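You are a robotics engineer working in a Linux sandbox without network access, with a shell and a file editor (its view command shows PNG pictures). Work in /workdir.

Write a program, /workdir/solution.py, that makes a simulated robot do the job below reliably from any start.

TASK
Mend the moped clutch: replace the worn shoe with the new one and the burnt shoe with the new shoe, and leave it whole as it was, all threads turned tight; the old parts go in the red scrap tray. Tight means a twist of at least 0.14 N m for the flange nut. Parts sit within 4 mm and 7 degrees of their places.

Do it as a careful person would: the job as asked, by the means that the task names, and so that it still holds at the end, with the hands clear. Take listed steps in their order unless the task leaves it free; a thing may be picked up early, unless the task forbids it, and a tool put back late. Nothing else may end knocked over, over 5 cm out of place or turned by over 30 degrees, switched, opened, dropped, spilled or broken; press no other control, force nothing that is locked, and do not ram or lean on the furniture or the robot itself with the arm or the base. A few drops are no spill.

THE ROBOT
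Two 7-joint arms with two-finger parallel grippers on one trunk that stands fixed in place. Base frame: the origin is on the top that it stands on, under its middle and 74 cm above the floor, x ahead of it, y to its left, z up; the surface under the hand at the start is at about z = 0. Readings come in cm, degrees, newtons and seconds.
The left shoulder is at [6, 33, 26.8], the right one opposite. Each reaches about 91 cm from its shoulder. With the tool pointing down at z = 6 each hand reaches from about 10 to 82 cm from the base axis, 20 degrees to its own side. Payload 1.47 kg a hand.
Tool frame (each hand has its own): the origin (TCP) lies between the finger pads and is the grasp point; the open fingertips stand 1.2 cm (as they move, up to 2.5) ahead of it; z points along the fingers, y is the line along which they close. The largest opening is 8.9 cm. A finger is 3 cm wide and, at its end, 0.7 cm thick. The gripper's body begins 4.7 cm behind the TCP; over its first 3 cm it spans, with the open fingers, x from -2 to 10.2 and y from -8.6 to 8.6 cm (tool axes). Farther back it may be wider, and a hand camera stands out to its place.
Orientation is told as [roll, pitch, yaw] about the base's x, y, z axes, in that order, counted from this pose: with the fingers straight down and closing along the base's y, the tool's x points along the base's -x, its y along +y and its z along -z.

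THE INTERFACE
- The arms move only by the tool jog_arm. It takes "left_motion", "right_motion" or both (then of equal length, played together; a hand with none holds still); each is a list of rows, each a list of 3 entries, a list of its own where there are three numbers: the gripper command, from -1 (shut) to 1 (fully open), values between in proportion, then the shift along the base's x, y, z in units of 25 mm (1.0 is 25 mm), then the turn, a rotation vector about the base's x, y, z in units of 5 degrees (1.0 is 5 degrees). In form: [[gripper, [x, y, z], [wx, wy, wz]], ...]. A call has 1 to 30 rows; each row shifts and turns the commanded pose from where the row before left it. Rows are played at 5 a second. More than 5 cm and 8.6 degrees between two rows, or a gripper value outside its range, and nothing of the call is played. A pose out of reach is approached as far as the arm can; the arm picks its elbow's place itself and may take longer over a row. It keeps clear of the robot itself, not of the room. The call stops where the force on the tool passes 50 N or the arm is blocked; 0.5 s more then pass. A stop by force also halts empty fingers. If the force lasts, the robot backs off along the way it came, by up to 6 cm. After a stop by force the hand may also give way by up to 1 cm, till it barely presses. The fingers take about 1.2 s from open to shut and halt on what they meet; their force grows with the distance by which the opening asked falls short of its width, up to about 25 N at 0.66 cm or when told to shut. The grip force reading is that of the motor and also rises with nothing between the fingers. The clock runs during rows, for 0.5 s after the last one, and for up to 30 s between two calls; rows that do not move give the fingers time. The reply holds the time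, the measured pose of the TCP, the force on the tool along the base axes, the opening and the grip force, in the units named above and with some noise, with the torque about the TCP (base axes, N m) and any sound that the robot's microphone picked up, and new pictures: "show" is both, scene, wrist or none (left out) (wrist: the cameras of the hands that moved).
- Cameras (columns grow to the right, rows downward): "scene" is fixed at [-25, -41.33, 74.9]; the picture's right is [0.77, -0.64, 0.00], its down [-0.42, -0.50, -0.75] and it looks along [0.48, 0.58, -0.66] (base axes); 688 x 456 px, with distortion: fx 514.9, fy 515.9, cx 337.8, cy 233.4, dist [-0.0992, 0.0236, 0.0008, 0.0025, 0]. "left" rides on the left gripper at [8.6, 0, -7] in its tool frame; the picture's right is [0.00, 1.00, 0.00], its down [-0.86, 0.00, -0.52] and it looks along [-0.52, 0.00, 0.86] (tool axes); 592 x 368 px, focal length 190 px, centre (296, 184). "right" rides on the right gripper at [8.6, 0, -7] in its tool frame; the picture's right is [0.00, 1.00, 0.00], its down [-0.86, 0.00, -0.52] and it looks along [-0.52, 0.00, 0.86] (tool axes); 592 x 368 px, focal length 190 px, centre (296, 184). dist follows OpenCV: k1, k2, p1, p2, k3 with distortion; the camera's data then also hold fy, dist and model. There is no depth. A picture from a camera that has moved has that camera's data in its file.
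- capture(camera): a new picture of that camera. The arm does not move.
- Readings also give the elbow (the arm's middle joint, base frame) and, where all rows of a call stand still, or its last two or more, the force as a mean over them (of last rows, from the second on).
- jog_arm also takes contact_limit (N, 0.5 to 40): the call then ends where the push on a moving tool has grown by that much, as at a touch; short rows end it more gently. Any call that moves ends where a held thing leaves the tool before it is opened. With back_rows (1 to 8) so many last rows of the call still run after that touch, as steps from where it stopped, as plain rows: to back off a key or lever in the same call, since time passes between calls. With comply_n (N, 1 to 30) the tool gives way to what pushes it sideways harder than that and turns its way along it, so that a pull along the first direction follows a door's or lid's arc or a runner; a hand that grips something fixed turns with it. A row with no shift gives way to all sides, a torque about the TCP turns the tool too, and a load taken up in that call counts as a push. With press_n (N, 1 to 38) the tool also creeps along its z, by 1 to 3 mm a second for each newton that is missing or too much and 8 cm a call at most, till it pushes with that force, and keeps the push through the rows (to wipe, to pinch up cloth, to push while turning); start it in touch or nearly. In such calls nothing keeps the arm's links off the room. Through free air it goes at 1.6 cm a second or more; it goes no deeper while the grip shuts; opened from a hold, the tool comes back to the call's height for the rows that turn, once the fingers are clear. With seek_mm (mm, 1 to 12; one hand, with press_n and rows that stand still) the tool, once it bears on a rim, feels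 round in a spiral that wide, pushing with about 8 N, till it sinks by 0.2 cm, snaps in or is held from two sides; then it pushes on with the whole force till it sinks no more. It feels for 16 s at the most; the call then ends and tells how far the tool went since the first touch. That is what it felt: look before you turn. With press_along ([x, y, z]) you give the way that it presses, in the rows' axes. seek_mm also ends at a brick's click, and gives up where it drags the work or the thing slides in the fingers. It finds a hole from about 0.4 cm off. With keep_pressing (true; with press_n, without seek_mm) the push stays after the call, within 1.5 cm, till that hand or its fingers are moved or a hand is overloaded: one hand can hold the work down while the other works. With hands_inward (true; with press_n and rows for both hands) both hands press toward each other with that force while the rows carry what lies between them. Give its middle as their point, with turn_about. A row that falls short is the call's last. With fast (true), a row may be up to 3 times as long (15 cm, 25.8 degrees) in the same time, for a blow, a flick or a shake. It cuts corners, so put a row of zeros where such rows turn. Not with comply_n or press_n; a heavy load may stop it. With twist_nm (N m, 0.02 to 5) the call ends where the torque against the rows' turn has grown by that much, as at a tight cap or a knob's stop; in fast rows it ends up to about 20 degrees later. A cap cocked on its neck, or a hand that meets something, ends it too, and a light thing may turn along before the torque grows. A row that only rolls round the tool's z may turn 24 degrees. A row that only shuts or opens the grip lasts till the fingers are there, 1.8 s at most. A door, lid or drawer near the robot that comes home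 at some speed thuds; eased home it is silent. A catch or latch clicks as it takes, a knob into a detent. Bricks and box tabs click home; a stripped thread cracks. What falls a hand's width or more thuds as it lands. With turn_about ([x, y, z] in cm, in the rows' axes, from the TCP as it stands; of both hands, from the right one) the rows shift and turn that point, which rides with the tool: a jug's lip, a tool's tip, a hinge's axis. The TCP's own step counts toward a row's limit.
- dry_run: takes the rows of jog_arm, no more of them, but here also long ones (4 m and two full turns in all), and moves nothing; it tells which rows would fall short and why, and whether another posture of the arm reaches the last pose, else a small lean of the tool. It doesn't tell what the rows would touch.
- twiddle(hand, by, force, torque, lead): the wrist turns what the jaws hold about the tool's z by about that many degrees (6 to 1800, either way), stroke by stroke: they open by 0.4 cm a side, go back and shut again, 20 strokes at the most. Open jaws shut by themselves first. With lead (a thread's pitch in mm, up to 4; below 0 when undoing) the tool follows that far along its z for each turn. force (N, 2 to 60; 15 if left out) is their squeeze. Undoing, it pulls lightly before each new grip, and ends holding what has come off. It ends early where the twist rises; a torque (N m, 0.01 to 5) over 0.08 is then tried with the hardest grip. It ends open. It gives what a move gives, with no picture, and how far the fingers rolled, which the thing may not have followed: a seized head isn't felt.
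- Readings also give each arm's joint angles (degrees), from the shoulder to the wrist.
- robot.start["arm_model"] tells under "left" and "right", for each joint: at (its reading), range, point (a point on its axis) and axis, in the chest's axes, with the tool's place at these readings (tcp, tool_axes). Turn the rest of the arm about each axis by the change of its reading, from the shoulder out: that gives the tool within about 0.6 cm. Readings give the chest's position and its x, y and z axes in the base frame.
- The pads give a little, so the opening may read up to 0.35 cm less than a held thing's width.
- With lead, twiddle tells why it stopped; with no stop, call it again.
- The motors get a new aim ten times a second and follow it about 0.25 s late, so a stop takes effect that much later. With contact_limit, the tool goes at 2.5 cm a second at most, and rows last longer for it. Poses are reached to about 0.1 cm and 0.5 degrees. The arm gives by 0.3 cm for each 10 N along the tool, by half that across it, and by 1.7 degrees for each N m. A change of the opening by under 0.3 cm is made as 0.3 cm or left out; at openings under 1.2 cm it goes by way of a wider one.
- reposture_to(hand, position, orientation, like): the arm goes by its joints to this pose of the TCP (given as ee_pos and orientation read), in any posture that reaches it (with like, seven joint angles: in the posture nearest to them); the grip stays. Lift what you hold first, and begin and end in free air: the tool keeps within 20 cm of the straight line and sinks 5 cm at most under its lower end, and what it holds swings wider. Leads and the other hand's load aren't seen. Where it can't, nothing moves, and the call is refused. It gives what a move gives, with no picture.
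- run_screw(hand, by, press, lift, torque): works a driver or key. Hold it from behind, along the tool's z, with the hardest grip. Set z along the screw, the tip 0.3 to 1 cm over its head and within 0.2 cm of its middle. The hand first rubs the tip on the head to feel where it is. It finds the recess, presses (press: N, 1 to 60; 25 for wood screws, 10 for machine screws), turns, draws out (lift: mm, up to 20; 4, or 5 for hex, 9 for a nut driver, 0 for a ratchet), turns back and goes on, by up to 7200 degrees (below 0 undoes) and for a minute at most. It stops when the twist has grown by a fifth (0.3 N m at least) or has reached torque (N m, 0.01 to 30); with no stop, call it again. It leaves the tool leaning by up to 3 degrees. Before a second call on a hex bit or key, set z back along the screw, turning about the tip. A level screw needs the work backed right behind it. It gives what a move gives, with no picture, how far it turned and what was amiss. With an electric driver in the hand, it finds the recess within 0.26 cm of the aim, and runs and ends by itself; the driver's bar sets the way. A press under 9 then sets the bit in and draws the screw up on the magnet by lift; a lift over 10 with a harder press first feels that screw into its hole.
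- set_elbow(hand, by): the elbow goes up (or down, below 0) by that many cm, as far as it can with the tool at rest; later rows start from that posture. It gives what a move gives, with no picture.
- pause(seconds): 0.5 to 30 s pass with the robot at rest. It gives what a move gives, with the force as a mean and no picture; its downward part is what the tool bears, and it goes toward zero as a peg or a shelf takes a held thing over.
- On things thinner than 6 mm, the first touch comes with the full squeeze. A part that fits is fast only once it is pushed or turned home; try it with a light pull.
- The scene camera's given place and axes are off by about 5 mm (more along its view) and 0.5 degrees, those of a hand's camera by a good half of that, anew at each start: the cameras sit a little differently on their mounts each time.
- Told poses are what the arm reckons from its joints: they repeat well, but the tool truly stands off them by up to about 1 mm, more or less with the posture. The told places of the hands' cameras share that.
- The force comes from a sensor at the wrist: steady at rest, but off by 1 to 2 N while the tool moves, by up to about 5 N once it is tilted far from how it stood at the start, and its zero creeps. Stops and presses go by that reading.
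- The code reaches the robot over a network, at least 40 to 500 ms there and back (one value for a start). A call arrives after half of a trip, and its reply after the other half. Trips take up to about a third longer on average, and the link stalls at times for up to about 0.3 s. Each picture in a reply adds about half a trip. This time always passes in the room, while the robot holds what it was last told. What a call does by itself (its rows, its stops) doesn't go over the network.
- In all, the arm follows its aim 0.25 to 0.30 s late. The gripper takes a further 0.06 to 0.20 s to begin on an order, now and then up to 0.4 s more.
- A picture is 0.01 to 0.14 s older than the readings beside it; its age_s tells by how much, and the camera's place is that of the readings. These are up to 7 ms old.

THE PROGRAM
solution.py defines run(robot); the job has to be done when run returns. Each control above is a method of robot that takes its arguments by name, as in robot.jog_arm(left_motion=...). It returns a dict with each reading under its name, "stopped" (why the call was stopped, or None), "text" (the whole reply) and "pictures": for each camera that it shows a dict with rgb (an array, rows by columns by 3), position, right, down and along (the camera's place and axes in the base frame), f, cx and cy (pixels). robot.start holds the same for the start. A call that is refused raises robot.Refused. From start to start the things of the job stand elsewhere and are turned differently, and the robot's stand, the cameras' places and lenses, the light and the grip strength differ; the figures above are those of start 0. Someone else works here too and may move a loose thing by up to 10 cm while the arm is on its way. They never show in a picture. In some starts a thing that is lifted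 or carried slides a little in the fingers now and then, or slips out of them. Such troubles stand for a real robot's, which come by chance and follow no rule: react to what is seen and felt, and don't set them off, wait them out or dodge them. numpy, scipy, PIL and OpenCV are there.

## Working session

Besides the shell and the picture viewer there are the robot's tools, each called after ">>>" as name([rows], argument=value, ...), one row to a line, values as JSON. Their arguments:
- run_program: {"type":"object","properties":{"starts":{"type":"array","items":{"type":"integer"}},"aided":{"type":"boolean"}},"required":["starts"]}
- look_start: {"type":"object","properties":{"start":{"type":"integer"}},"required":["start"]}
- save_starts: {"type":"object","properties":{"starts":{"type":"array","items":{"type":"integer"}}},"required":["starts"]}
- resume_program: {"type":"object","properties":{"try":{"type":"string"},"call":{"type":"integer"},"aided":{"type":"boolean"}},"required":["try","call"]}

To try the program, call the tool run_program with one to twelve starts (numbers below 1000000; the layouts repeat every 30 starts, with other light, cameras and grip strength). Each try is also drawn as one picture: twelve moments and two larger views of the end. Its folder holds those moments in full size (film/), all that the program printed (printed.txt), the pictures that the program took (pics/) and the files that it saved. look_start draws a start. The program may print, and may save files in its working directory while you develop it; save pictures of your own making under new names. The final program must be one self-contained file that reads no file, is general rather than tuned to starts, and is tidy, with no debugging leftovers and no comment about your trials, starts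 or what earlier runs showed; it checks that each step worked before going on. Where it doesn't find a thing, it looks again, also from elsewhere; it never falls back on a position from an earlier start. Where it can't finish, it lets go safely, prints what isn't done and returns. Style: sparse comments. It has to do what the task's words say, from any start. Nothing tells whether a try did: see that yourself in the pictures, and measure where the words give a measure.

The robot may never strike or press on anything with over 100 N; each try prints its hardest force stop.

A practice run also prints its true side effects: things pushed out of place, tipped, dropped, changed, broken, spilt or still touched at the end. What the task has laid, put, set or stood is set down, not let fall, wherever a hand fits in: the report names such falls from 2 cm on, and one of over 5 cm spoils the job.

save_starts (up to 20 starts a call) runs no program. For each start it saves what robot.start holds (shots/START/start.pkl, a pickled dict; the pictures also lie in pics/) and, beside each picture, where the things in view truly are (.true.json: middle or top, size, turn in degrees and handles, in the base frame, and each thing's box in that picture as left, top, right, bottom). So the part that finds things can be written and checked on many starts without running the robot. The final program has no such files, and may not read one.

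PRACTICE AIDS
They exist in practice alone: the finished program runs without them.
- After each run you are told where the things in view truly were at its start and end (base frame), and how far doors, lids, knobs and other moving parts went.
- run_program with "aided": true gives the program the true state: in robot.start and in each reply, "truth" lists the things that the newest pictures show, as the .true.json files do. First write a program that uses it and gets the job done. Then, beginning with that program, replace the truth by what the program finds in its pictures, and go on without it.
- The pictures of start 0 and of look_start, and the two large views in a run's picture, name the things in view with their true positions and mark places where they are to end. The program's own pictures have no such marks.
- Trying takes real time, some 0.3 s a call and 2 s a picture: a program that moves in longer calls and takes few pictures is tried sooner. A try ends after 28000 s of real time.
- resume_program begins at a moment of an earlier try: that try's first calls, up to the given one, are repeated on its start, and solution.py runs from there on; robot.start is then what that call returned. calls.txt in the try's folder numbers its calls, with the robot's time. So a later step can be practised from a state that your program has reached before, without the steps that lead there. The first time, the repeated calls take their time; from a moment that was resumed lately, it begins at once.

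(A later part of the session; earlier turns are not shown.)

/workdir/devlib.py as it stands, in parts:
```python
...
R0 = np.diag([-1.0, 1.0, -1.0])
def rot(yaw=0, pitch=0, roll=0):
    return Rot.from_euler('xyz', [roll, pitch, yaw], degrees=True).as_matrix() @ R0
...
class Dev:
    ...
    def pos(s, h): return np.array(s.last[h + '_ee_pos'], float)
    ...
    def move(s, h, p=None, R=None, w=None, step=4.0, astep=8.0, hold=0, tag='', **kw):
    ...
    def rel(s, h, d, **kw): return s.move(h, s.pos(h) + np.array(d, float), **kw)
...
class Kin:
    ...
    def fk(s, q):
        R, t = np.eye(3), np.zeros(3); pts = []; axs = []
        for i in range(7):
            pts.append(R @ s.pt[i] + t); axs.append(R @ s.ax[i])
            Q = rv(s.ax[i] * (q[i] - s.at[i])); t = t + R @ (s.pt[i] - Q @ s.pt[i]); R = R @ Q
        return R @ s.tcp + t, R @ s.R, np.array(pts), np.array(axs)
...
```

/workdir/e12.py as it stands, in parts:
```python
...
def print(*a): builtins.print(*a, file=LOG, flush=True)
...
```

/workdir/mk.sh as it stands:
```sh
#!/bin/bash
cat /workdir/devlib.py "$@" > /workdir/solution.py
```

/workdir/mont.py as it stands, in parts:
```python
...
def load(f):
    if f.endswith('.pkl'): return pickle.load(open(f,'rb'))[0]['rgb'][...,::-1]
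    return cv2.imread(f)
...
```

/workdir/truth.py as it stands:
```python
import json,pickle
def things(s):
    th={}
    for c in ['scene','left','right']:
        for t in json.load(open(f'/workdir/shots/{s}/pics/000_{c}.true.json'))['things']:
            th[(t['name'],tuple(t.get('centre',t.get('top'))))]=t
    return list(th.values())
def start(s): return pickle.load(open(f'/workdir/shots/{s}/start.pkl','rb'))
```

```bash
mkdir -p /workdir/src && cd /workdir && cat > geo.py <<'E'
# offline geometry fitting
import numpy as np, cv2, pickle
from scipy.spatial.transform import Rotation as Rot
def rv(v): return Rot.from_rotvec(np.radians(v)).as_matrix()
def rz(a):
    c,s=np.cos(np.radians(a)),np.sin(np.radians(a)); return np.array([[c,-s,0],[s,c,0],[0,0,1]])
KEYS={'yellow':(.5,.5,-1),'orange':(1,-1,0),'blue':(-.8,-.2,1),'light':(.33,.33,.33),'dark':(-.33,-.33,-.33),'lining':(0,-.3,-.7),'any':None}
class View:
    def __init__(s,f):
        p,d=pickle.load(open(f,'rb')); s.name=f; s.d=d
        s.rgb=p['rgb'].astype(np.float32); s.R0=np.array([p['right'],p['down'],p['along']]); s.c0=np.array(p['position']); s.f0=p['f']; s.pp=np.array([p['cx'],p['cy']])-.5
        s.set(np.zeros(7))
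    def set(s,fix): s.R=rv(fix[3:6])@s.R0; s.c=s.c0+fix[:3]@s.R0; s.f=s.f0+fix[6]
    def proj(s,P):
        q=(P-s.c)@s.R.T; return s.f*q[...,:2]/np.maximum(q[...,2:],.1)+s.pp
    def search(s,P,T,N,key,r):
        u=s.proj(P); t=s.proj(P+.01*T)-u; n=np.c_[t[:,1],-t[:,0]]; n/=np.linalg.norm(n,axis=1)[:,None]+1e-12
        n*=np.where(((s.proj(P+.01*N)-u)*n).sum(1)<0,-1,1)[:,None]
        ts=np.arange(-r-1,r+1.01,.5); g=(u[:,None]+n[:,None]*ts[:,None]).astype(np.float32)
        I=cv2.remap(s.rgb,g[...,0],g[...,1],cv2.INTER_CUBIC,borderMode=cv2.BORDER_REPLICATE)
        D=I[:,:-2]-I[:,2:]; ts=ts[1:-1]
        G=np.linalg.norm(D,axis=2)/1.7 if KEYS[key] is None else D@np.array(KEYS[key],np.float32)
        pk=(G[:,1:-1]>=G[:,:-2])&(G[:,1:-1]>=G[:,2:])
        sc=np.where(pk,G[:,1:-1],0)*np.exp(-.5*(ts[1:-1]/r)**2); k=sc.argmax(1)+1; i=np.arange(len(k))
        a,b,c=G[i,k-1],G[i,k],G[i,k+1]; off=ts[k]+.5*np.clip(.5*(a-c)/np.minimum(a-2*b+c,-1e-6),-1,1)
        ok=(sc.max(1)>4)&(u>3).all(1)&(u<[588,364]).all(1)
        return u+n*off[:,None],n,ok,b
def arc(r,a0,a1,z,n,c=(0,0),out=1):
    a=np.radians(a0+(a1-a0)*(np.arange(n)+.5)/n); N=np.c_[np.cos(a),np.sin(a),0*a]
    return N*r+[c[0],c[1],z],np.c_[-N[:,1],N[:,0],0*a],N*out
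def seg(a,b,n,N=None):
    a,b=np.array(a,float),np.array(b,float); T=(b-a)/np.linalg.norm(b-a); N=np.cross(T,[0,0,1]) if N is None else np.array(N,float)
    return a+(b-a)*((np.arange(n)+.5)/n)[:,None],np.tile(T,(n,1)),np.tile(N,(n,1))
def place(e,R,t): return e[0]@R.T+t,e[1]@R.T,e[2]@R.T
def hull(v,P,grow=2):
    m=np.zeros(v.rgb.shape[:2],np.uint8); h=cv2.convexHull(np.clip(v.proj(P),-2000,2000).astype(np.int32)); cv2.fillConvexPoly(m,h,1)
    return cv2.dilate(m,np.ones((2*grow+1,)*2,np.uint8))>0
def cyl(c,r,z0,z1): return np.r_[arc(r,0,360,z0,24,c)[0],arc(r,0,360,z1,24,c)[0]]
CAM=np.array([[0,1,0],[-.857,0,-.515],[-.515,0,.857]])
def fingers(v,w):
    Rt=v.R0.T@CAM; pt=v.c0-Rt@[8.6,0,-7]; tip=np.interp(w,[0,2,4,6,8.9],[2.45,2.52,2.45,2.11,1.25]); m=np.zeros(v.rgb.shape[:2],bool); m[325:]=1
    for s in (-1,1):
        P=[[x,s*(w/2+y),tip-z] for x in(-1.6,1.6) for y,z in[(-.1,0),(.9,0),(1.6,1),(2.2,4.2),(-.1,7),(4,7)]]
        m|=hull(v,np.array(P)@Rt.T+pt,3)
    return m
def fit(views,model,x0,sig,fixof=None,rs=(5,3,2,1.5,1.5),verbose=True):
    """model(x,view_index,view)->list of (edges,key,facing,mask)"""
    x=np.array(x0,float); sig=np.array(sig,float); free=np.where(sig>0)[0]
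    def prep(x):
        if fixof:
            for i,v in enumerate(views): v.set(fixof(x,i))
    for r in rs:
        prep(x); obs=[]
        for i,v in enumerate(views):
            for (P,T,N),key,fac,mask in model(x,i,v,True):
                e,n,ok,b=v.search(P,T,N,key,r)
                f=((v.c-P)*N).sum(1)/np.linalg.norm(v.c-P,axis=1)
                if fac: ok&=f*fac>.02
                if mask is not None:
                    u=np.clip(np.round(v.proj(P)).astype(int),0,[591,367]); ok&=~mask[u[:,1],u[:,0]]
                obs.append((e,n,ok))
        def res(x):
            prep(x); out=[]; k=0
            for i,v in enumerate(views):
                for (P,T,N),key,fac,mask in model(x,i,v,False):
                    e,n,ok=obs[k]; k+=1; out.append(((v.proj(P)-e)*n).sum(1)[ok])
            return np.concatenate(out)
        for it in range(3):
            r0=res(x); J=np.array([(res(x+1e-3*np.eye(len(x))[j])-r0)/1e-3 for j in free]).T
            w=1/(1+(r0/(.25*r))**2)**2/.3**2
            H=J.T@(J*w[:,None])+np.diag(1/sig[free]**2)
            x[free]-=np.linalg.solve(H,J.T@(w*r0)+(x-x0)[free]/sig[free]**2)
    r0=res(x); sd=np.zeros(len(x)); sd[free]=np.sqrt(np.diag(np.linalg.inv(H)))
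    if verbose: print('n',len(r0),'med',np.median(abs(r0)).round(3))
    return x,sd,obs
def draw(views,model,x,obs,out='v/m.png',sc=3,cols=2,size=(250,230),centre=None):
    ims=[];k=0
    for i,v in enumerate(views):
        im=cv2.resize(v.rgb[...,::-1].astype(np.uint8),None,fx=sc,fy=sc,interpolation=cv2.INTER_CUBIC); U=[]
        for (P,T,N),key,fac,mask in model(x,i,v,False):
            e,n,ok=obs[k];k+=1; u=v.proj(P); U.append(u[ok])
            for a,b in zip(u[ok],e[ok]):
                cv2.circle(im,tuple(((a+.5)*sc).astype(int)),1,(0,255,0) if np.linalg.norm(a-b)<.5 else (0,0,255),-1)
        U=np.concatenate(U); c=(U.min(0)+U.max(0))/2 if len(U) else np.array([296,184])
        ims.append(cv2.getRectSubPix(im,(size[0]*sc,size[1]*sc),tuple(c*sc)))
    while len(ims)%cols: ims.append(ims[0]*0)
    cv2.imwrite(out,np.vstack([np.hstack(ims[i:i+cols]) for i in range(0,len(ims),cols)]))
E
cat > g1.py <<'E'
from geo import *
V=[View(f'runs/011_start1/bare{k}.pkl') for k in range(6)]
names='fx fy fz rx ry rz df X Y yaw a b h h0 bx by br bh R Rz'.split()
x0=[0]*7+[29.5,3,0,5,7,.8,0,4.1,6,.55,1.2,4.5,3.5]
sig=[.3]*3+[.5]*3+[0,1,1,1,.3,.3,.3,0,.3,.3,.2,.3,.3,0]
def model(x,i,v,m):
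    X,Y,yaw,a,b,h,h0,bx,by,br,bh,R,Rz=x[7:]; Q=rz(yaw); t=np.array([X,Y,0]); out=[]
    mask=(fingers(v,8.9)|hull(v,cyl(t,4.6,2.8,3.5))|hull(v,cyl(t,.9,3,10))) if m else None
    C=np.array([[a,-b],[a,b],[-a,b],[-a,-b]])
    for k in range(4):
        p,q=C[k],C[(k+1)%4]; d=(q-p)/np.linalg.norm(q-p)*.4
        out.append((place(seg([*(p+d),h],[*(q-d),h],30),Q,t),'yellow',-1,mask))
        out.append((place(seg([*(p+d),h0],[*(q-d),h0],30),Q,t),'yellow',1,mask))
        c=np.sign(p)*[bx,by]; H=np.array([c+br*np.array([np.cos(j*np.pi/3),np.sin(j*np.pi/3)]) for j in range(7)])
        for j in range(6):
            for z,fac in[(bh,-1),(h,1)]:
                P,T,N=seg([*H[j],z],[*H[j+1],z],3); out.append((place((P,T,-N),Q,t),'yellow',-fac,mask))
    out.append((arc(R,0,360,Rz,90,t),'any',-1,(fingers(v,8.9)|hull(v,cyl(t,.9,3,10))) if m else None))
    return out
x,sd,obs=fit(V,model,x0,sig,lambda x,i:x[:7],rs=(6,4,3,2,1.5))
print({n:(round(a,3),round(b,3)) for n,a,b in zip(names,x.tolist(),sd.tolist())})
draw(V,model,x,obs,sc=2,cols=3)
E
python g1.py
```

```text
n 1180 med 0.174
{'fx': (-0.194, 0.062), 'fy': (-0.094, 0.011), 'fz': (-0.223, 0.019), 'rx': (0.081, 0.03), 'ry': (-0.182, 0.208), 'rz': (-0.025, 0.35), 'df': (0.0, 0.0), 'X': (29.397, 0.003), 'Y': (3.104, 0.003), 'yaw': (0.003, 0.408), 'a': (5.207, 0.007), 'b': (7.027, 0.009), 'h': (0.759, 0.012), 'h0': (0.0, 0.0), 'bx': (4.116, 0.006), 'by': (5.931, 0.007), 'br': (0.537, 0.004), 'bh': (1.208, 0.013), 'R': (4.74, 0.007), 'Rz': (3.5, 0.0)}
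```

View /workdir/v/m.png

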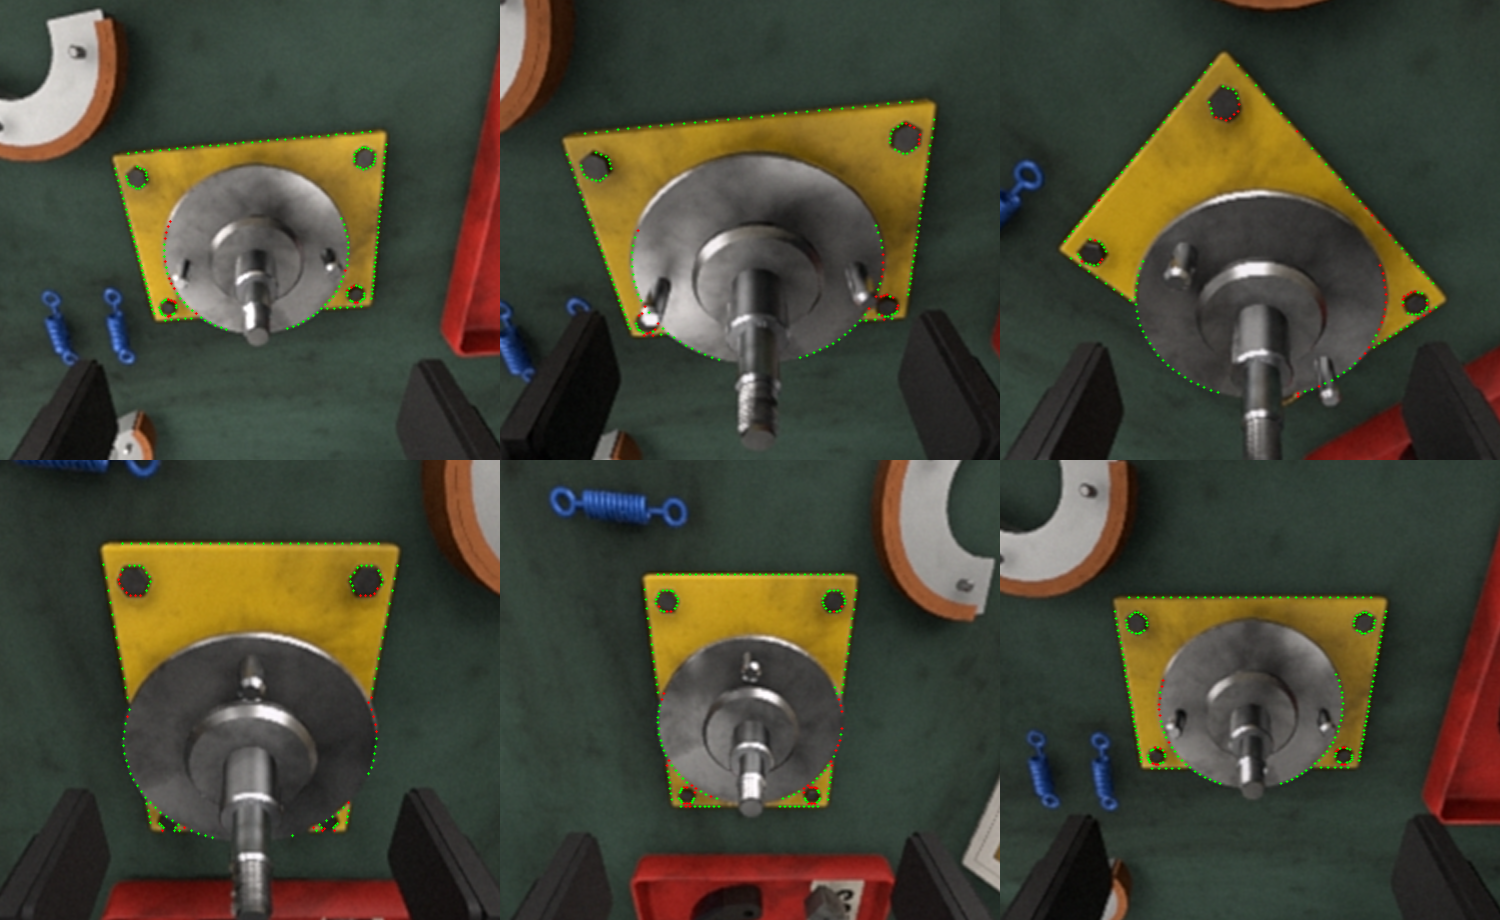

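```bash
cd /workdir && cat > g2.py <<'E'
from geo import *
FIX=np.array([-.194,-.094,-.223,.081,-.182,-.025,0])
V=[View(f) for f in ['runs/011_start1/bare0.pkl','runs/011_start1/bare5.pkl','runs/007_start1/in0.pkl','runs/014_start1/n0.pkl','runs/014_start1/n1.pkl','runs/011_start1/bare1.pkl']]
for v in V: v.set(FIX)
O=np.array([38.4,12.5,0])-rz(123)@[.2,1.9,0]
names='X Y yaw ri ro rb rh end l0 l1 li lo h hl p0 p1 rp hp'.split()
x0=[O[0],O[1],123,2.5,4.9,1.2,.36,155,27,151,4.5,5.2,1.9,1.9,38,133,.24,2.8]
sig=[1,1,5,.2,.2,.1,.1,3,3,3,.2,.2,.1,.1,2,2,.05,.1]
def model(x,i,v,m):
    X,Y,yaw,ri,ro,rb,rh,end,l0,l1,li,lo,h,hl,p0,p1,rp,hp=x; Q=rz(yaw); t=np.array([X,Y,0]); mask=fingers(v,8.9) if m else None
    pol=lambda r,a,z:rz(a)@[r,0,z]
    E=[(arc(ri,3,end-3,h,40,out=-1),'light',0),(arc(ro,2,l0-3,h,8),'light',0),(arc(rb,180,360,h,20,(3.7,0)),'light',0),(arc(rh,0,360,h,16,(3.7,0),-1),'light',0),
       (seg(pol(ro-.5,end,h),pol(ri+.2,end,h),12),'light',0),(arc(li,l0+3,l1-3,hl,50),'light',0),(arc(lo,l0+3,l1-3,hl,50),'orange',0),
       (seg(pol(li+.1,l0,hl),pol(lo-.1,l0,hl),4),'orange',0),(seg(pol(lo-.1,l1,hl),pol(li+.1,l1,hl),4),'orange',0),(arc(lo,l0+3,l1-3,0,40),'orange',1)]
    for a in(p0,p1):
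        c=pol(3.7,a,0); d=Q.T@(v.c-t)-c; d[2]=0; d/=np.linalg.norm(d); n=np.cross(d,[0,0,1]); az=np.degrees(np.arctan2(d[1],d[0]))
        E+=[(seg(c+s*rp*n+[0,0,h+.05],c+s*rp*n+[0,0,hp-.2],4,-s*n),'light',0) for s in(-1,1)]
        E+=[(arc(rp,az-80,az+80,h,5,c,-1),'light',0)]
    return [(place(e,Q,t),k,f,mask) for e,k,f in E]
x,sd,obs=fit(V,model,x0,sig,rs=(4,3,2,1.5,1.5))
print({n:(round(a,3),round(b,3)) for n,a,b in zip(names,x.tolist(),sd.tolist())})
draw(V,model,x,obs,sc=3,cols=3,size=(160,160))
E
python g2.py
```

```text
n 1518 med 0.221
{'X': (40.124, 0.004), 'Y': (13.458, 0.004), 'yaw': (122.86, 0.104), 'ri': (2.501, 0.004), 'ro': (4.897, 0.006), 'rb': (1.185, 0.004), 'rh': (0.367, 0.004), 'end': (152.833, 0.167), 'l0': (23.654, 0.126), 'l1': (148.629, 0.158), 'li': (4.462, 0.004), 'lo': (5.18, 0.004), 'h': (1.84, 0.005), 'hl': (1.808, 0.006), 'p0': (37.702, 0.129), 'p1': (132.485, 0.166), 'rp': (0.225, 0.003), 'hp': (2.8, 0.1)}
```

View /workdir/v/m.png

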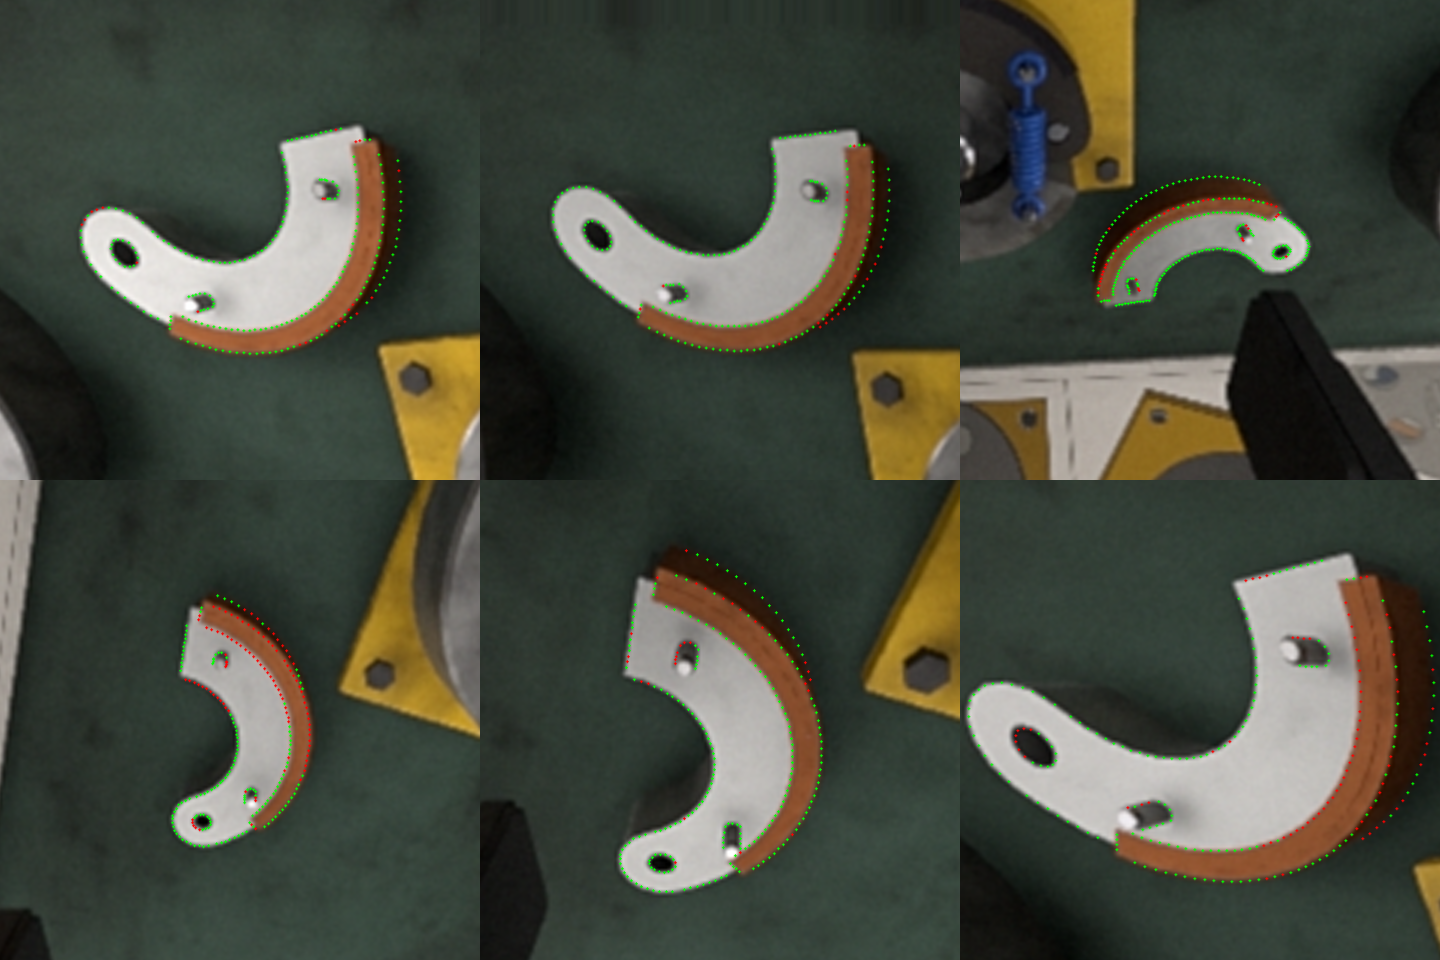

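```bash
cd /workdir && cat > e13.py <<'E'

import builtins
LOG = open('log.txt', 'w')
def print(*a): builtins.print(*a, file=LOG, flush=True)
def run(robot):
    D = Dev(robot); h = 'left'
    D.last = robot.pause(seconds=0.5); D.rep(h, 'begin')
    def rep(tag, p, R):
        print('E', tag, D.last['t'], (D.pos(h) - p).round(2), np.degrees(Rot.from_matrix(D.R(h) @ R.T).as_rotvec()).round(2))
    for p, yaw in [((33, 0, 14), 120), ((33, 0, 12), 120), ((26, 7, 13), 55), ((26.3, 7, 13), 55)]:
        p = np.array(p, float); R = rot(yaw)
        D.move(h, p, R); rep('move', p, R)
        D.last = robot.pause(seconds=1); rep('pause', p, R)
        for k in range(3):
            D.move(h, p, R); rep('corr', p, R)
        D.last = robot.pause(seconds=1); rep('pause', p, R)
    C = np.array([29.4, 3.1, 0])
    for w in (3.8,):
        for d in (3.0, 3.5, 4.0, 4.5, 5.0, 5.5):
            yaw = 55; e = rz(yaw - 90) @ [1, 0, 0]
            p = C + e * d
            D.move(h, [*p[:2], 13], rot(yaw), w=w, hold=3); D.move(h, [*p[:2], 13], rot(yaw))
            D.move(h, [*p[:2], 6.3], rot(yaw), step=0.25, contact_limit=2)
            print('C', w, d, D.pos(h), D.last['left_wrist_force'], bool(D.last['stopped']))
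            D.rel(h, [0, 0, 4])
E
./mk.sh e13.py
```

```text
(no output)
```

>>> resume_program(try="runs/011_start1", call=167, aided=true)

```text
start 1: the program ran to its end; ended at 517 s after 49 calls; force stops 0; side effects: none; picture: runs/016_start1/film.png
truly, at the start (base frame, cm): new shoe middle [38.5, 12.4, 1.4], turned 123.0 degrees; new shoe middle [11.7, 16.3, 1.4], turned 147.0 degrees; blue shoe spring middle [29.7, 5.7, 5.9], turned 175.0 degrees; blue shoe spring middle [29.3, 0.3, 5.9], turned 175.0 degrees; clutch bell middle [29.5, 3.0, 6.1], turned -90.0 degrees; flange nut middle [29.5, 3.0, 9.3], turned -90.0 degrees; worn shoe middle [31.4, 2.8, 4.9], turned -90.0 degrees; burnt shoe middle [27.6, 3.2, 4.9], turned 90.0 degrees; red scrap tray top [30.5, -16.5, 0.4], turned -90.0 degrees; clutch leaflet middle [56.0, 11.1, 13.3], turned -92.0 degrees; red plug cap middle [41.4, 43.8, 3.4], turned -90.0 degrees; long head nut middle [36.0, 40.6, 2.1], turned -90.0 degrees; thick washer middle [30.8, 40.6, 2.1], turned -90.0 degrees; long head nut middle [36.0, 45.0, 2.1], turned -90.0 degrees; red scrap tray middle [30.5, -16.5, 1.3], turned -90.0 degrees; thick washer middle [30.8, 45.0, 2.1], turned -90.0 degrees
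truly, at the end (base frame, cm): new shoe middle [38.5, 12.4, 1.4], turned 123.0 degrees; new shoe middle [11.7, 16.3, 1.4], turned 147.0 degrees; blue shoe spring middle [23.7, 16.8, 0.5], turned 175.0 degrees; blue shoe spring middle [23.5, 12.8, 0.5], turned 175.0 degrees; clutch bell middle [34.1, 27.0, 2.5], turned -90.0 degrees; flange nut middle [24.0, 24.0, 0.7], turned 30.0 degrees; worn shoe middle [34.4, -16.4, 1.8], turned -90.0 degrees; burnt shoe middle [27.4, -16.6, 1.8], turned 90.0 degrees; red scrap tray top [30.5, -16.5, 0.4], turned -90.0 degrees; red scrap tray middle [30.5, -16.5, 1.3], turned -90.0 degrees; clutch leaflet middle [56.0, 11.1, 13.3], turned -92.0 degrees; long head nut middle [36.0, 40.6, 2.1], turned -90.0 degrees; thick washer middle [30.8, 40.6, 2.1], turned -90.0 degrees; hollow dowel middle [25.6, 40.6, 1.6], turned -90.0 degrees; red plug cap middle [41.4, 43.8, 3.4], turned -90.0 degrees
```

```bash
cd /workdir && grep '^[EC]' runs/016_start1/log.txt
```

```text
E move 436.8 [0.01 0.01 0.03] [0.  0.  0.1]
E pause 438.6 [0.03 0.02 0.03] [-0.09 -0.05  0.3 ]
E corr 439.6 [0.03 0.02 0.03] [-0.09 -0.05 -0.2 ]
E corr 440.6 [-0.02 -0.12 -0.07] [-0.09 -0.05 -0.3 ]
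E corr 441.7 [-0.02  0.11  0.01] [-0.09 -0.05  0.2 ]
E pause 443.5 [0.   0.12 0.03] [-0.09 -0.05  0.3 ]
E move 444.5 [ 0.04 -0.08  0.04] [ 0.25  0.37 -0.3 ]
E pause 446.3 [ 0.02 -0.06  0.02] [ 0.21  0.24 -0.2 ]
E corr 447.3 [-0.06 -0.02  0.05] [-0.17 -0.1   0.3 ]
E corr 448.3 [ 0.06  0.07 -0.11] [ 0.21  0.24 -0.3 ]
E corr 449.4 [ 0.   -0.04  0.02] [-0.17 -0.1   0.2 ]
E pause 451.2 [ 0.   -0.03  0.02] [-0.09 -0.05  0.2 ]
E move 453.8 [-0.01 -0.05  0.04] [-0.16  0.11 -0.1 ]
E pause 455.6 [-0.02 -0.05  0.04] [-0.02  0.14  0.1 ]
E corr 456.6 [0.05 0.03 0.04] [-0.11  0.2   0.1 ]
E corr 457.6 [-0.1   0.03 -0.08] [ 0.02 -0.5   0.1 ]
E corr 458.7 [0.05 0.02 0.05] [-0.11  0.2  -0.5 ]
E pause 460.5 [0.05 0.03 0.04] [-0.02  0.14 -0.4 ]
E move 461.5 [ 0.01 -0.05  0.  ] [-0.11  0.2   0.1 ]
E pause 463.3 [ 0.01 -0.05 -0.01] [-0.02  0.14  0.1 ]
E corr 464.4 [ 0.01 -0.05 -0.01] [-0.02  0.14  0.1 ]
E corr 465.4 [ 0.    0.11 -0.02] [ 0.33 -0.23  0.1 ]
E corr 466.4 [ 0.   -0.04 -0.02] [-0.02  0.14  0.1 ]
E pause 468.2 [ 0.01 -0.04 -0.01] [-0.02  0.14  0.1 ]
C 3.8 3.0 [31.89  1.36 12.34] [0.1, -0.6, 0.4] True
C 3.8 3.5 [32.31  1.11 11.56] [0.0, -0.5, 1.0] True
C 3.8 4.0 [32.7   0.79  9.45] [0.8, -1.0, -0.1] True
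C 3.8 4.5 [33.15  0.38  7.53] [0.7, -0.8, 0.3] True
C 3.8 5.0 [33.5   0.18  7.1 ] [0.9, -1.3, 0.9] True
C 3.8 5.5 [34.04 -0.06  6.61] [0.4, -0.4, 0.4] True
```

```bash
cd /workdir && python - <<'E'
from truth import *
import numpy as np
for s in range(30):
    T=things(s); st=start(s)
    C=[t for t in T if t['name']=='clutch bell']; C=C[0]['centre'][:2] if C else None
    L=[t for t in T if 'leaflet' in t['name']]
    S=[(t['centre'][:2],int(t['yaw']),round(float(np.hypot(t['centre'][0]-6,t['centre'][1]-33))),round(float(np.hypot(*(np.array(t['centre'][:2])-C)))) if C else 0) for t in T if t['name']=='new shoe']
    print(s,C,L[0]['centre'][:2] if L else None,S)
print(start(0)['arm_model']['left'])
E
```

```text
0 [14.5, 3.0] [46.2, 2.8] [([13.9, 17.9], -110, 17, 15), ([26.7, 22.9], -31, 23, 23)]
1 [29.5, 3.0] [56.0, 11.1] [([38.5, 12.4], 123, 38, 13), ([11.7, 16.3], 147, 18, 22)]
2 [19.5, 3.0] [51.1, 3.1] [([30.5, 12.8], -3, 32, 15), ([32.7, -0.1], 47, 43, 14)]
3 [14.5, 3.0] [47.4, 5.4] [([15.5, 18.9], 130, 17, 16), ([28.3, 6.7], -69, 34, 14)]
4 [24.5, 8.0] [55.4, -1.2] [([34.9, 8.2], -37, 38, 10), ([16.3, 25.6], -87, 13, 19)]
5 [24.5, 3.0] [53.9, -3.8] [([38.3, 28.9], 106, 33, 29), ([22.0, 27.8], 61, 17, 25)]
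6 [29.5, 8.0] [58.1, 1.8] [([20.1, 23.4], -142, 17, 18), ([39.6, 22.6], -158, 35, 18)]
7 [14.5, 8.0] [47.3, 1.8] [([0.4, 20.4], -164, 14, 19), ([22.1, 28.4], 166, 17, 22)]
8 [29.5, -7.0] [60.9, -8.3] [([13.1, 16.8], -123, 18, 29), ([29.5, 15.7], -57, 29, 23)]
9 [24.5, 8.0] [56.1, -0.6] [([38.4, 9.4], 171, 40, 14), ([9.8, 17.0], -138, 16, 17)]
10 [29.5, -7.0] [59.2, -13.1] [([48.0, 17.9], -173, 45, 31), ([16.7, 15.3], -124, 21, 26)]
11 [29.5, -7.0] [55.8, 3.7] [([12.2, 8.5], 8, 25, 23), ([34.4, 17.1], 73, 33, 25)]
12 [24.5, -2.0] [55.9, -2.9] [([15.1, 19.5], -56, 16, 23), ([37.9, 1.8], 130, 45, 14)]
13 [24.5, 8.0] [51.1, 4.0] [([34.2, 25.7], 74, 29, 20)]
14 [29.5, 3.0] [61.6, 9.8] [([34.4, 18.6], 91, 32, 16), ([20.8, 19.0], -10, 20, 18)]
15 [19.5, -2.0] [52.2, -12.9] [([32.9, -1.0], 104, 43, 13), ([19.5, 13.4], 48, 24, 15)]
16 [24.5, -2.0] [54.9, -2.0] [([25.0, 24.2], -125, 21, 26), ([27.9, 11.6], -41, 31, 14)]
17 [19.5, 3.0] [52.4, 1.1] [([1.1, 11.2], 89, 22, 20), ([27.2, 27.2], 143, 22, 25)]
18 [19.5, 8.0] [50.4, 7.5] [([6.0, 12.9], 115, 20, 14), ([30.0, 31.5], 127, 24, 26)]
19 [29.5, 3.0] [57.8, -3.8] [([18.6, 23.3], -120, 16, 23), ([16.1, 8.0], 126, 27, 14)]
20 [19.5, 3.0] [50.1, -6.6] [([30.3, 5.7], -39, 37, 11), ([3.8, 21.6], 169, 12, 24)]
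21 [19.5, -2.0] [51.6, -9.5] [([22.3, 22.7], 45, 19, 25), ([31.6, 3.4], 173, 39, 13)]
22 [14.5, 3.0] [44.7, -6.2] [([2.8, 16.5], 171, 17, 18), ([24.3, 18.4], 25, 23, 18)]
23 [29.5, 3.0] [59.7, 2.8] [([6.1, 17.9], -115, 15, 28), ([41.2, 26.2], -91, 36, 26)]
24 [19.5, 8.0] [50.5, 8.6] [([13.0, 21.6], -172, 13, 15), ([30.2, 21.2], -130, 27, 17)]
25 [29.5, -7.0] [56.8, -0.1] [([17.9, 19.1], -27, 18, 29), ([32.2, 18.0], 102, 30, 25)]
26 [24.5, 13.0] [52.8, 22.3] [([18.8, 40.4], -138, 15, 28), ([33.7, 33.2], -18, 28, 22)]
27 [14.5, 3.0] [43.6, 2.9] [([25.2, -1.8], 154, 40, 12), ([12.3, 21.4], 68, 13, 19)]
28 [29.5, 3.0] [61.7, 2.2] [([8.3, 15.0], 17, 18, 24), ([33.4, 16.8], -49, 32, 14)]
29 [29.5, 3.0] [58.6, 11.0] [([24.6, 17.5], 12, 24, 15), ([38.0, 16.3], -99, 36, 16)]
{'at': [63.42, -37.52, -24.62, 119.62, -14.81, 95.1, -137.85], 'range': [[-175.0, 175.0], [-116.0, 118.0], [-175.0, 175.0], [-3.0, 181.0], [-175.0, 175.0], [-95.0, 178.0], [-175.0, 175.0]], 'point': [[6.0, 33.0, 0.0], [6.0, 33.0, 0.0], [-1.98, 48.96, 23.24], [1.67, 46.55, 26.15], [27.8, 25.59, 36.67], [27.8, 25.59, 36.67], [33.45, 20.5, 26.97]], 'axis': [[0.0, 0.0, -1.0], [0.8943, 0.4474, 0.0], [0.2725, -0.5447, -0.7931], [0.6653, 0.7022, -0.2537], [-0.7389, 0.6678, -0.0893], [0.6704, 0.742, 0.0009], [-0.0009, -0.0005, 1.0]], 'slides': [False, False, False, False, False, False, False], 'tcp': [33.46, 20.51, 11.99], 'tool_axes': [[-1.0, -0.0008, -0.0009], [-0.0008, 1.0, 0.0005], [0.0009, 0.0005, -1.0]]}
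```

```bash
cd /workdir && cat > k1.py <<'E'
exec(open('devlib.py').read())
from truth import start
from scipy.optimize import least_squares
K=Kin(start(0),'left')
rng=np.random.default_rng(0)
lo,hi=K.range[:,0]+3,K.range[:,1]-3
for tilt in (0,10,20):
  for r in (10,12,14,16,18,20,22):
    p=np.array([6+r,33,2.75]); z=np.array([-np.sin(np.radians(tilt)),0,-np.cos(np.radians(tilt))]); sols=[]
    def f(q):
        a,R,pts,_=K.fk(np.r_[q,0]); return np.r_[(a-p)*10,(R[:,2]-z)*200,0.01*(60-pts[3,2])]
    for k in range(14):
        s=least_squares(f,rng.uniform(lo[:6],hi[:6]),bounds=(lo[:6],hi[:6]),max_nfev=80)
        if np.linalg.norm(s.fun[:6])<.3: sols.append((K.fk(np.r_[s.x,0])[2][3].round(0).tolist(),s.x.round(0).tolist()))
    sols.sort(key=lambda s:-s[0][2]); print(tilt,r,len(sols),sols[:2])
E
python k1.py
```

```text
0 10 5 [([4.0, 35.0, 56.0], [17.0, -15.0, -12.0, 173.0, 172.0, -22.0]), ([4.0, 36.0, 56.0], [-152.0, 16.0, 161.0, 173.0, 166.0, -22.0])]
0 12 4 [([6.0, 35.0, 57.0], [-154.0, 11.0, 160.0, 169.0, 170.0, -22.0]), ([6.0, 35.0, 57.0], [-160.0, 11.0, 164.0, 169.0, 172.0, -21.0])]
0 14 5 [([8.0, 31.0, 56.0], [147.0, 8.0, -152.0, 165.0, -170.0, -22.0]), ([8.0, 35.0, 56.0], [39.0, -8.0, -33.0, 166.0, 168.0, -22.0])]
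0 16 6 [([10.0, 34.0, 56.0], [46.0, -4.0, -43.0, 161.0, 172.0, -22.0]), ([10.0, 29.0, 56.0], [-74.0, -10.0, 64.0, 163.0, -157.0, -23.0])]
0 18 4 [([11.0, 32.0, 56.0], [88.0, 3.0, -91.0, 158.0, -172.0, -23.0]), ([11.0, 32.0, 56.0], [-93.0, -3.0, 89.0, 158.0, -172.0, -23.0])]
0 20 12 [([13.0, 31.0, 56.0], [-130.0, -5.0, 126.0, 154.0, -170.0, -24.0]), ([13.0, 29.0, 56.0], [-112.0, -9.0, 104.0, 155.0, -159.0, -25.0])]
0 22 10 [([14.0, 35.0, 55.0], [-41.0, 8.0, 45.0, 150.0, 166.0, -25.0]), ([14.0, 28.0, 55.0], [-121.0, -13.0, 112.0, 151.0, -153.0, -27.0])]
10 10 7 [([10.0, 35.0, 56.0], [-110.0, 5.0, 114.0, 165.0, 172.0, -27.0]), ([10.0, 35.0, 56.0], [-110.0, 5.0, 114.0, 165.0, 172.0, -27.0])]
10 12 4 [([12.0, 35.0, 56.0], [108.0, -5.0, -104.0, 161.0, 172.0, -28.0]), ([12.0, 35.0, 56.0], [108.0, -5.0, -104.0, 161.0, 172.0, -28.0])]
10 14 4 [([13.0, 31.0, 56.0], [45.0, 6.0, -48.0, 157.0, -172.0, -29.0]), ([15.0, 20.0, 52.0], [-103.0, -31.0, 87.0, 163.0, -133.0, -40.0])]
10 16 10 [([16.0, 19.0, 51.0], [72.0, 32.0, -87.0, 159.0, -132.0, -42.0]), ([-6.0, 16.0, 48.0], [137.0, 49.0, -114.0, 178.0, 56.0, 57.0])]
10 18 9 [([16.0, 29.0, 55.0], [42.0, 13.0, -48.0, 150.0, -163.0, -32.0]), ([16.0, 41.0, 54.0], [-59.0, 20.0, 69.0, 151.0, 149.0, -35.0])]
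10 20 10 [([1.0, 36.0, 56.0], [13.0, -20.0, -17.0, 174.0, -10.0, 35.0]), ([17.0, 31.0, 54.0], [19.0, 13.0, -22.0, 145.0, -172.0, -33.0])]
10 22 8 [([4.0, 31.0, 56.0], [-13.0, -15.0, 16.0, 170.0, 8.0, 34.0]), ([4.0, 33.0, 56.0], [0.0, -15.0, -0.0, 170.0, 0.0, 34.0])]
20 10 9 [([16.0, 35.0, 55.0], [-28.0, 11.0, 31.0, 157.0, 172.0, -34.0]), ([17.0, 51.0, 48.0], [108.0, -44.0, -93.0, 164.0, 130.0, -50.0])]
20 12 8 [([17.0, 36.0, 54.0], [-26.0, 13.0, 29.0, 153.0, 171.0, -35.0]), ([17.0, 30.0, 54.0], [27.0, 13.0, -30.0, 153.0, -171.0, -36.0])]
20 14 13 [([-1.0, 43.0, 54.0], [-145.0, 30.0, 134.0, 176.0, -29.0, 51.0]), ([-1.0, 24.0, 54.0], [-32.0, -29.0, 43.0, 176.0, 27.0, 50.0])]
20 16 8 [([2.0, 33.0, 56.0], [-2.0, -18.0, 2.0, 173.0, 1.0, 45.0]), ([1.0, 46.0, 53.0], [-131.0, 31.0, 119.0, 171.0, -35.0, 53.0])]
20 18 10 [([4.0, 33.0, 57.0], [0.0, -14.0, -0.0, 169.0, 0.0, 44.0]), ([4.0, 27.0, 56.0], [-39.0, -18.0, 45.0, 169.0, 19.0, 46.0])]
20 20 9 [([5.0, 50.0, 51.0], [-110.0, 35.0, 100.0, 163.0, -43.0, 57.0]), ([22.0, 42.0, 51.0], [-42.0, 30.0, 51.0, 139.0, 152.0, -46.0])]
20 22 13 [([8.0, 34.0, 56.0], [12.0, -6.0, -12.0, 162.0, -2.0, 45.0]), ([8.0, 33.0, 56.0], [-3.0, -6.0, 3.0, 162.0, 0.0, 44.0])]
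```

```bash
cd /workdir && cat e9.py e10.py | head -90; cut -c1-220 runs/013_start7/printed.txt | head -60
```

```text
def run(robot):
    D = Dev(robot)
    D.move('right', [33, -42, 36])
    D.move('left', [25, 15, 30], rot(0, 31)); D.cap('left', 'o0')
    D.move('left', [25, 15, 30], rot(0)); 
    D.move('left', [25, 15, 25], rot(90)); D.cap('left', 'o1')
    D.move('left', [25, 15, 25], rot(179)); D.cap('left', 'o2')
    D.grip('left', 3.5)
    h = 'left'
    def dry(p, dyaw):
        d = np.array(p) - D.pos(h)
        rows = [[D.g[h], [0, 0, 0], [0, 0, dyaw / 5]], [D.g[h], [d[0] / 2.5, d[1] / 2.5, 0], [0, 0, 0]], [D.g[h], [0, 0, d[2] / 2.5], [0, 0, 0]]]
        t = time.time(); r = robot.dry_run(left_motion=rows)
        return r, time.time() - t
    for p, dy in [((0.4, 20.4, 2.7), 0), ((0.4, 20.4, 2.7), -90), ((1.1, 11.2, 2.7), 0), ((14.5, 3, 8), -179), ((30, 10, 2.7), 0)]:
        r, t = dry(p, dy); print(p, dy, t, r)
    D.cap('scene', 'sc')

def run(robot):
    D = Dev(robot)
    K = {h: Kin(robot.start, h) for h in ['left', 'right']}
    def post(h, p, R):
        q, e = K[h].ik(np.array(p, float), R)
        try:
            D.last = robot.reposture_to(hand=h, position=list(map(float, p)), orientation=euler(R), like=[float(v) for v in q])
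        except robot.Refused as ex: print('REFUSED', ex)
        D.rep(h, 'post'); print(q.round(1), D.last[h + '_joint angles'])
    post('right', [38, -38, 36], rot(180))
    post('left', [28, 15, 25], rot(150))
    D.grip('left', 4); D.grip('right', 4)
    def dry(h, p, yaw, top=14):
        q, e = K[h].ik(np.array(p, float), rot(yaw))
        q0 = D.last[h + '_joint angles']
        y0 = D.last[h + '_orientation'][2]
        dyaw = (yaw - y0 + 180) % 360 - 180
        az0 = K[h].sg * q0[0]; az1 = K[h].sg * q[0]
        want = -K[h].sg * (q[6] - q0[6]) + az1 - az0
        dyaw += 360 * round((want - dyaw) / 360)
        d = np.array(p) - D.pos(h); z1 = top - D.pos(h)[2]
        rows = [[D.g[h], [d[0] / 2.5 / 3, d[1] / 2.5 / 3, z1 / 2.5 / 3], [0, 0, dyaw / 15]]] * 3 + [[D.g[h], [0, 0, (d[2] - z1) / 2.5], [0, 0, 0]]]
        t = robot.dry_run(**{h + '_motion': rows})['text']
        if t.startswith('every'): return 'O'
        if 'another posture' in t: return 'p'
        if 'with the tool turned' in t: return 't'
        return '.'
    pts = [(0.4, 20.4, 2.7), (3.8, 21.6, 2.7), (2.8, 16.5, 2.7), (1.1, 11.2, 2.7), (6, 12.9, 2.7), (6.1, 17.9, 2.7), (9.8, 17, 2.7), (13, 21.6, 2.7), (16.3, 25.6, 2.7), (18.8, 40.4, 2.7), (22, 28, 2.7), (12.2, 8.5, 2.7), (14.5, 3, 8), (14.5, 3, 12), (14.5, -2, 12), (9.3, 6.7, 6.2), (9.3, 1.7, 6.2), (12, -18, 4), (30, -28, 4)]
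    for p in pts:
        print('MAP left', p, ''.join(dry('left', p, y) for y in range(0, 360, 20)))
    post('left', [38, 45, 36], rot(180))
    post('right', [28, -10, 25], rot(200))
    for p in pts:
        print('MAP right', p, ''.join(dry('right', p, y) for y in range(0, 360, 20)))
post t 3.4 p [37.95, -38.0, 35.98] o [0.2, 0.1, 179.8] F [0.1, 0.1, 0.2] M [-0.02, 0.02, 0.0] w 8.87 gf 0.0 stop None
[ -8.9 -29.5   0.  122.8   0.   86.7  -8.9] [-8.7, -29.7, -0.1, 122.9, -0.2, 86.6, -8.5]
post t 6.9 p [27.97, 14.98, 25.01] o [-0.1, -0.1, 149.8] F [-0.1, 0.2, 0.2] M [-0.03, 0.0, 0.0] w 8.87 gf 0.0 stop None
[ 39.3 -38.5   0.  146.7  -0.   71.8   9.3] [39.6, -38.4, -0.2, 146.6, -0.2, 71.9, 9.3]
grip 4.00 t 8.5 p [27.97, 14.98, 25.0] o [-0.1, -0.1, 149.8] F [0.0, 0.3, 0.1] M [-0.05, 0.0, 0.0] w 4.01 gf 0.2 stop None
grip 4.00 t 10.4 p [37.98, -37.97, 35.98] o [0.2, 0.1, 179.9] F [0.2, 0.1, 0.1] M [-0.02, 0.03, 0.0] w 4.01 gf 0.1 stop None
MAP left (0.4, 20.4, 2.7) tpppppptttpttttptt
MAP left (3.8, 21.6, 2.7) ttttttttttttt.tttt
MAP left (2.8, 16.5, 2.7) pppppppppppppttppp
MAP left (1.1, 11.2, 2.7) OOOpttOOOOOOOOOOOO
MAP left (6, 12.9, 2.7) OOOOOOOOOOOOOpOOOO
MAP left (6.1, 17.9, 2.7) ppppppppppppptttpp
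MAP left (9.8, 17, 2.7) ppppppppppppppttpp
MAP left (13, 21.6, 2.7) tttpppppptttpptttp
MAP left (16.3, 25.6, 2.7) tttttpppppttttpttt
MAP left (18.8, 40.4, 2.7) ttttppttpppppppttp
MAP left (22, 28, 2.7) tppppppppppppppptt
MAP left (12.2, 8.5, 2.7) OOOOOOOOOOOOOOOOOO
MAP left (14.5, 3, 8) OOOOOOOOOOOOOOOOOO
MAP left (14.5, 3, 12) OOOOOOOOOOOOOOOOOO
MAP left (14.5, -2, 12) OOOOOOOOOOOOOOOOOO
MAP left (9.3, 6.7, 6.2) OOtOOOOOOOOOOOOOOO
MAP left (9.3, 1.7, 6.2) ttOOOOOOOOOOOOOOOO
MAP left (12, -18, 4) tttttttttttttttttt
MAP left (30, -28, 4) OOOOOOOOOOOOOOOOOO
post t 52.0 p [37.98, 45.07, 36.06] o [-0.1, 0.1, -179.8] F [0.2, 0.1, -0.4] M [-0.02, 0.02, 0.0] w 4.01 gf 0.1 stop None
[-20.6 -26.1   0.  120.2  -0.   85.9 -20.6] [-21.0, -26.1, 0.3, 120.2, 0.1, 85.8, -20.6]
post t 53.9 p [27.97, -9.95, 24.97] o [0.3, 0.0, -160.0] F [0.6, 0.1, 0.0] M [0.0, 0.1, 0.0] w 4.01 gf 0.1 stop None
[ 46.3 -30.9   0.  141.8   0.   69.1  26.3] [44.9, -30.8, 1.4, 141.7, 0.5, 69.2, 25.9]
MAP right (0.4, 20.4, 2.7) tttttttttttttttttt
MAP right (3.8, 21.6, 2.7) ttttttttttttt.tttt
MAP right (2.8, 16.5, 2.7) pppppppppppppttppp
MAP right (1.1, 11.2, 2.7) OOOpttOOOOOOOOOOOO
MAP right (6, 12.9, 2.7) OOOOOOOOOOOOpppOOO
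MAP right (6.1, 17.9, 2.7) tttttttttttttttttt
MAP right (9.8, 17, 2.7) tttttttttttttttttt
MAP right (13, 21.6, 2.7) tttttttttttttttttt
MAP right (16.3, 25.6, 2.7) tttttttttttttttttt
MAP right (18.8, 40.4, 2.7) ....t...t.tttt....
MAP right (22, 28, 2.7) tppOOOOOOOOOOOOOtt
MAP right (12.2, 8.5, 2.7) OOOOpOOOOOOOOOOOOO
MAP right (14.5, 3, 8) OOOOOOOOOOOOOOOOOO
MAP right (14.5, 3, 12) OOOOOOOOOOOOOOOOOO
MAP right (14.5, -2, 12) OOOOOOOOOOOOOOOOOO
MAP right (9.3, 6.7, 6.2) OOtOOOOOOOOOOOOOOO
MAP right (9.3, 1.7, 6.2) ttOOOOOOOOOOOOOOOO
MAP right (12, -18, 4) pppttppppppppppppp
MAP right (30, -28, 4) OOOOOOOOOOOOOOOOOO
```

```bash
cd /workdir && ls runs/007_start1/*.pkl runs/005_start1/*.pkl runs/004_start1/*.pkl | xargs -n1 basename | tr '\n' ' '; python mont.py runs/005_start1/nut{0,1}.pkl runs/007_start1/{nutdown,bell0,bell1,bell2}.pkl runs/010_start1/{a0,a3}.pkl runs/004_start1/top1.pkl -s 1.75 -c 3 --crop 150 60 440 320
```

```text
leaf0.pkl leaf1.pkl leaf2.pkl leaf3.pkl leaf4.pkl leaf5.pkl leaf6.pkl sc.pkl top0.pkl top1.pkl top2.pkl top3.pkl nut0.pkl nut1.pkl nut2.pkl bell0.pkl bell1.pkl bell2.pkl bell3.pkl in0.pkl in1.pkl in2.pkl in3.pkl in4.pkl nutdown.pkl 
```

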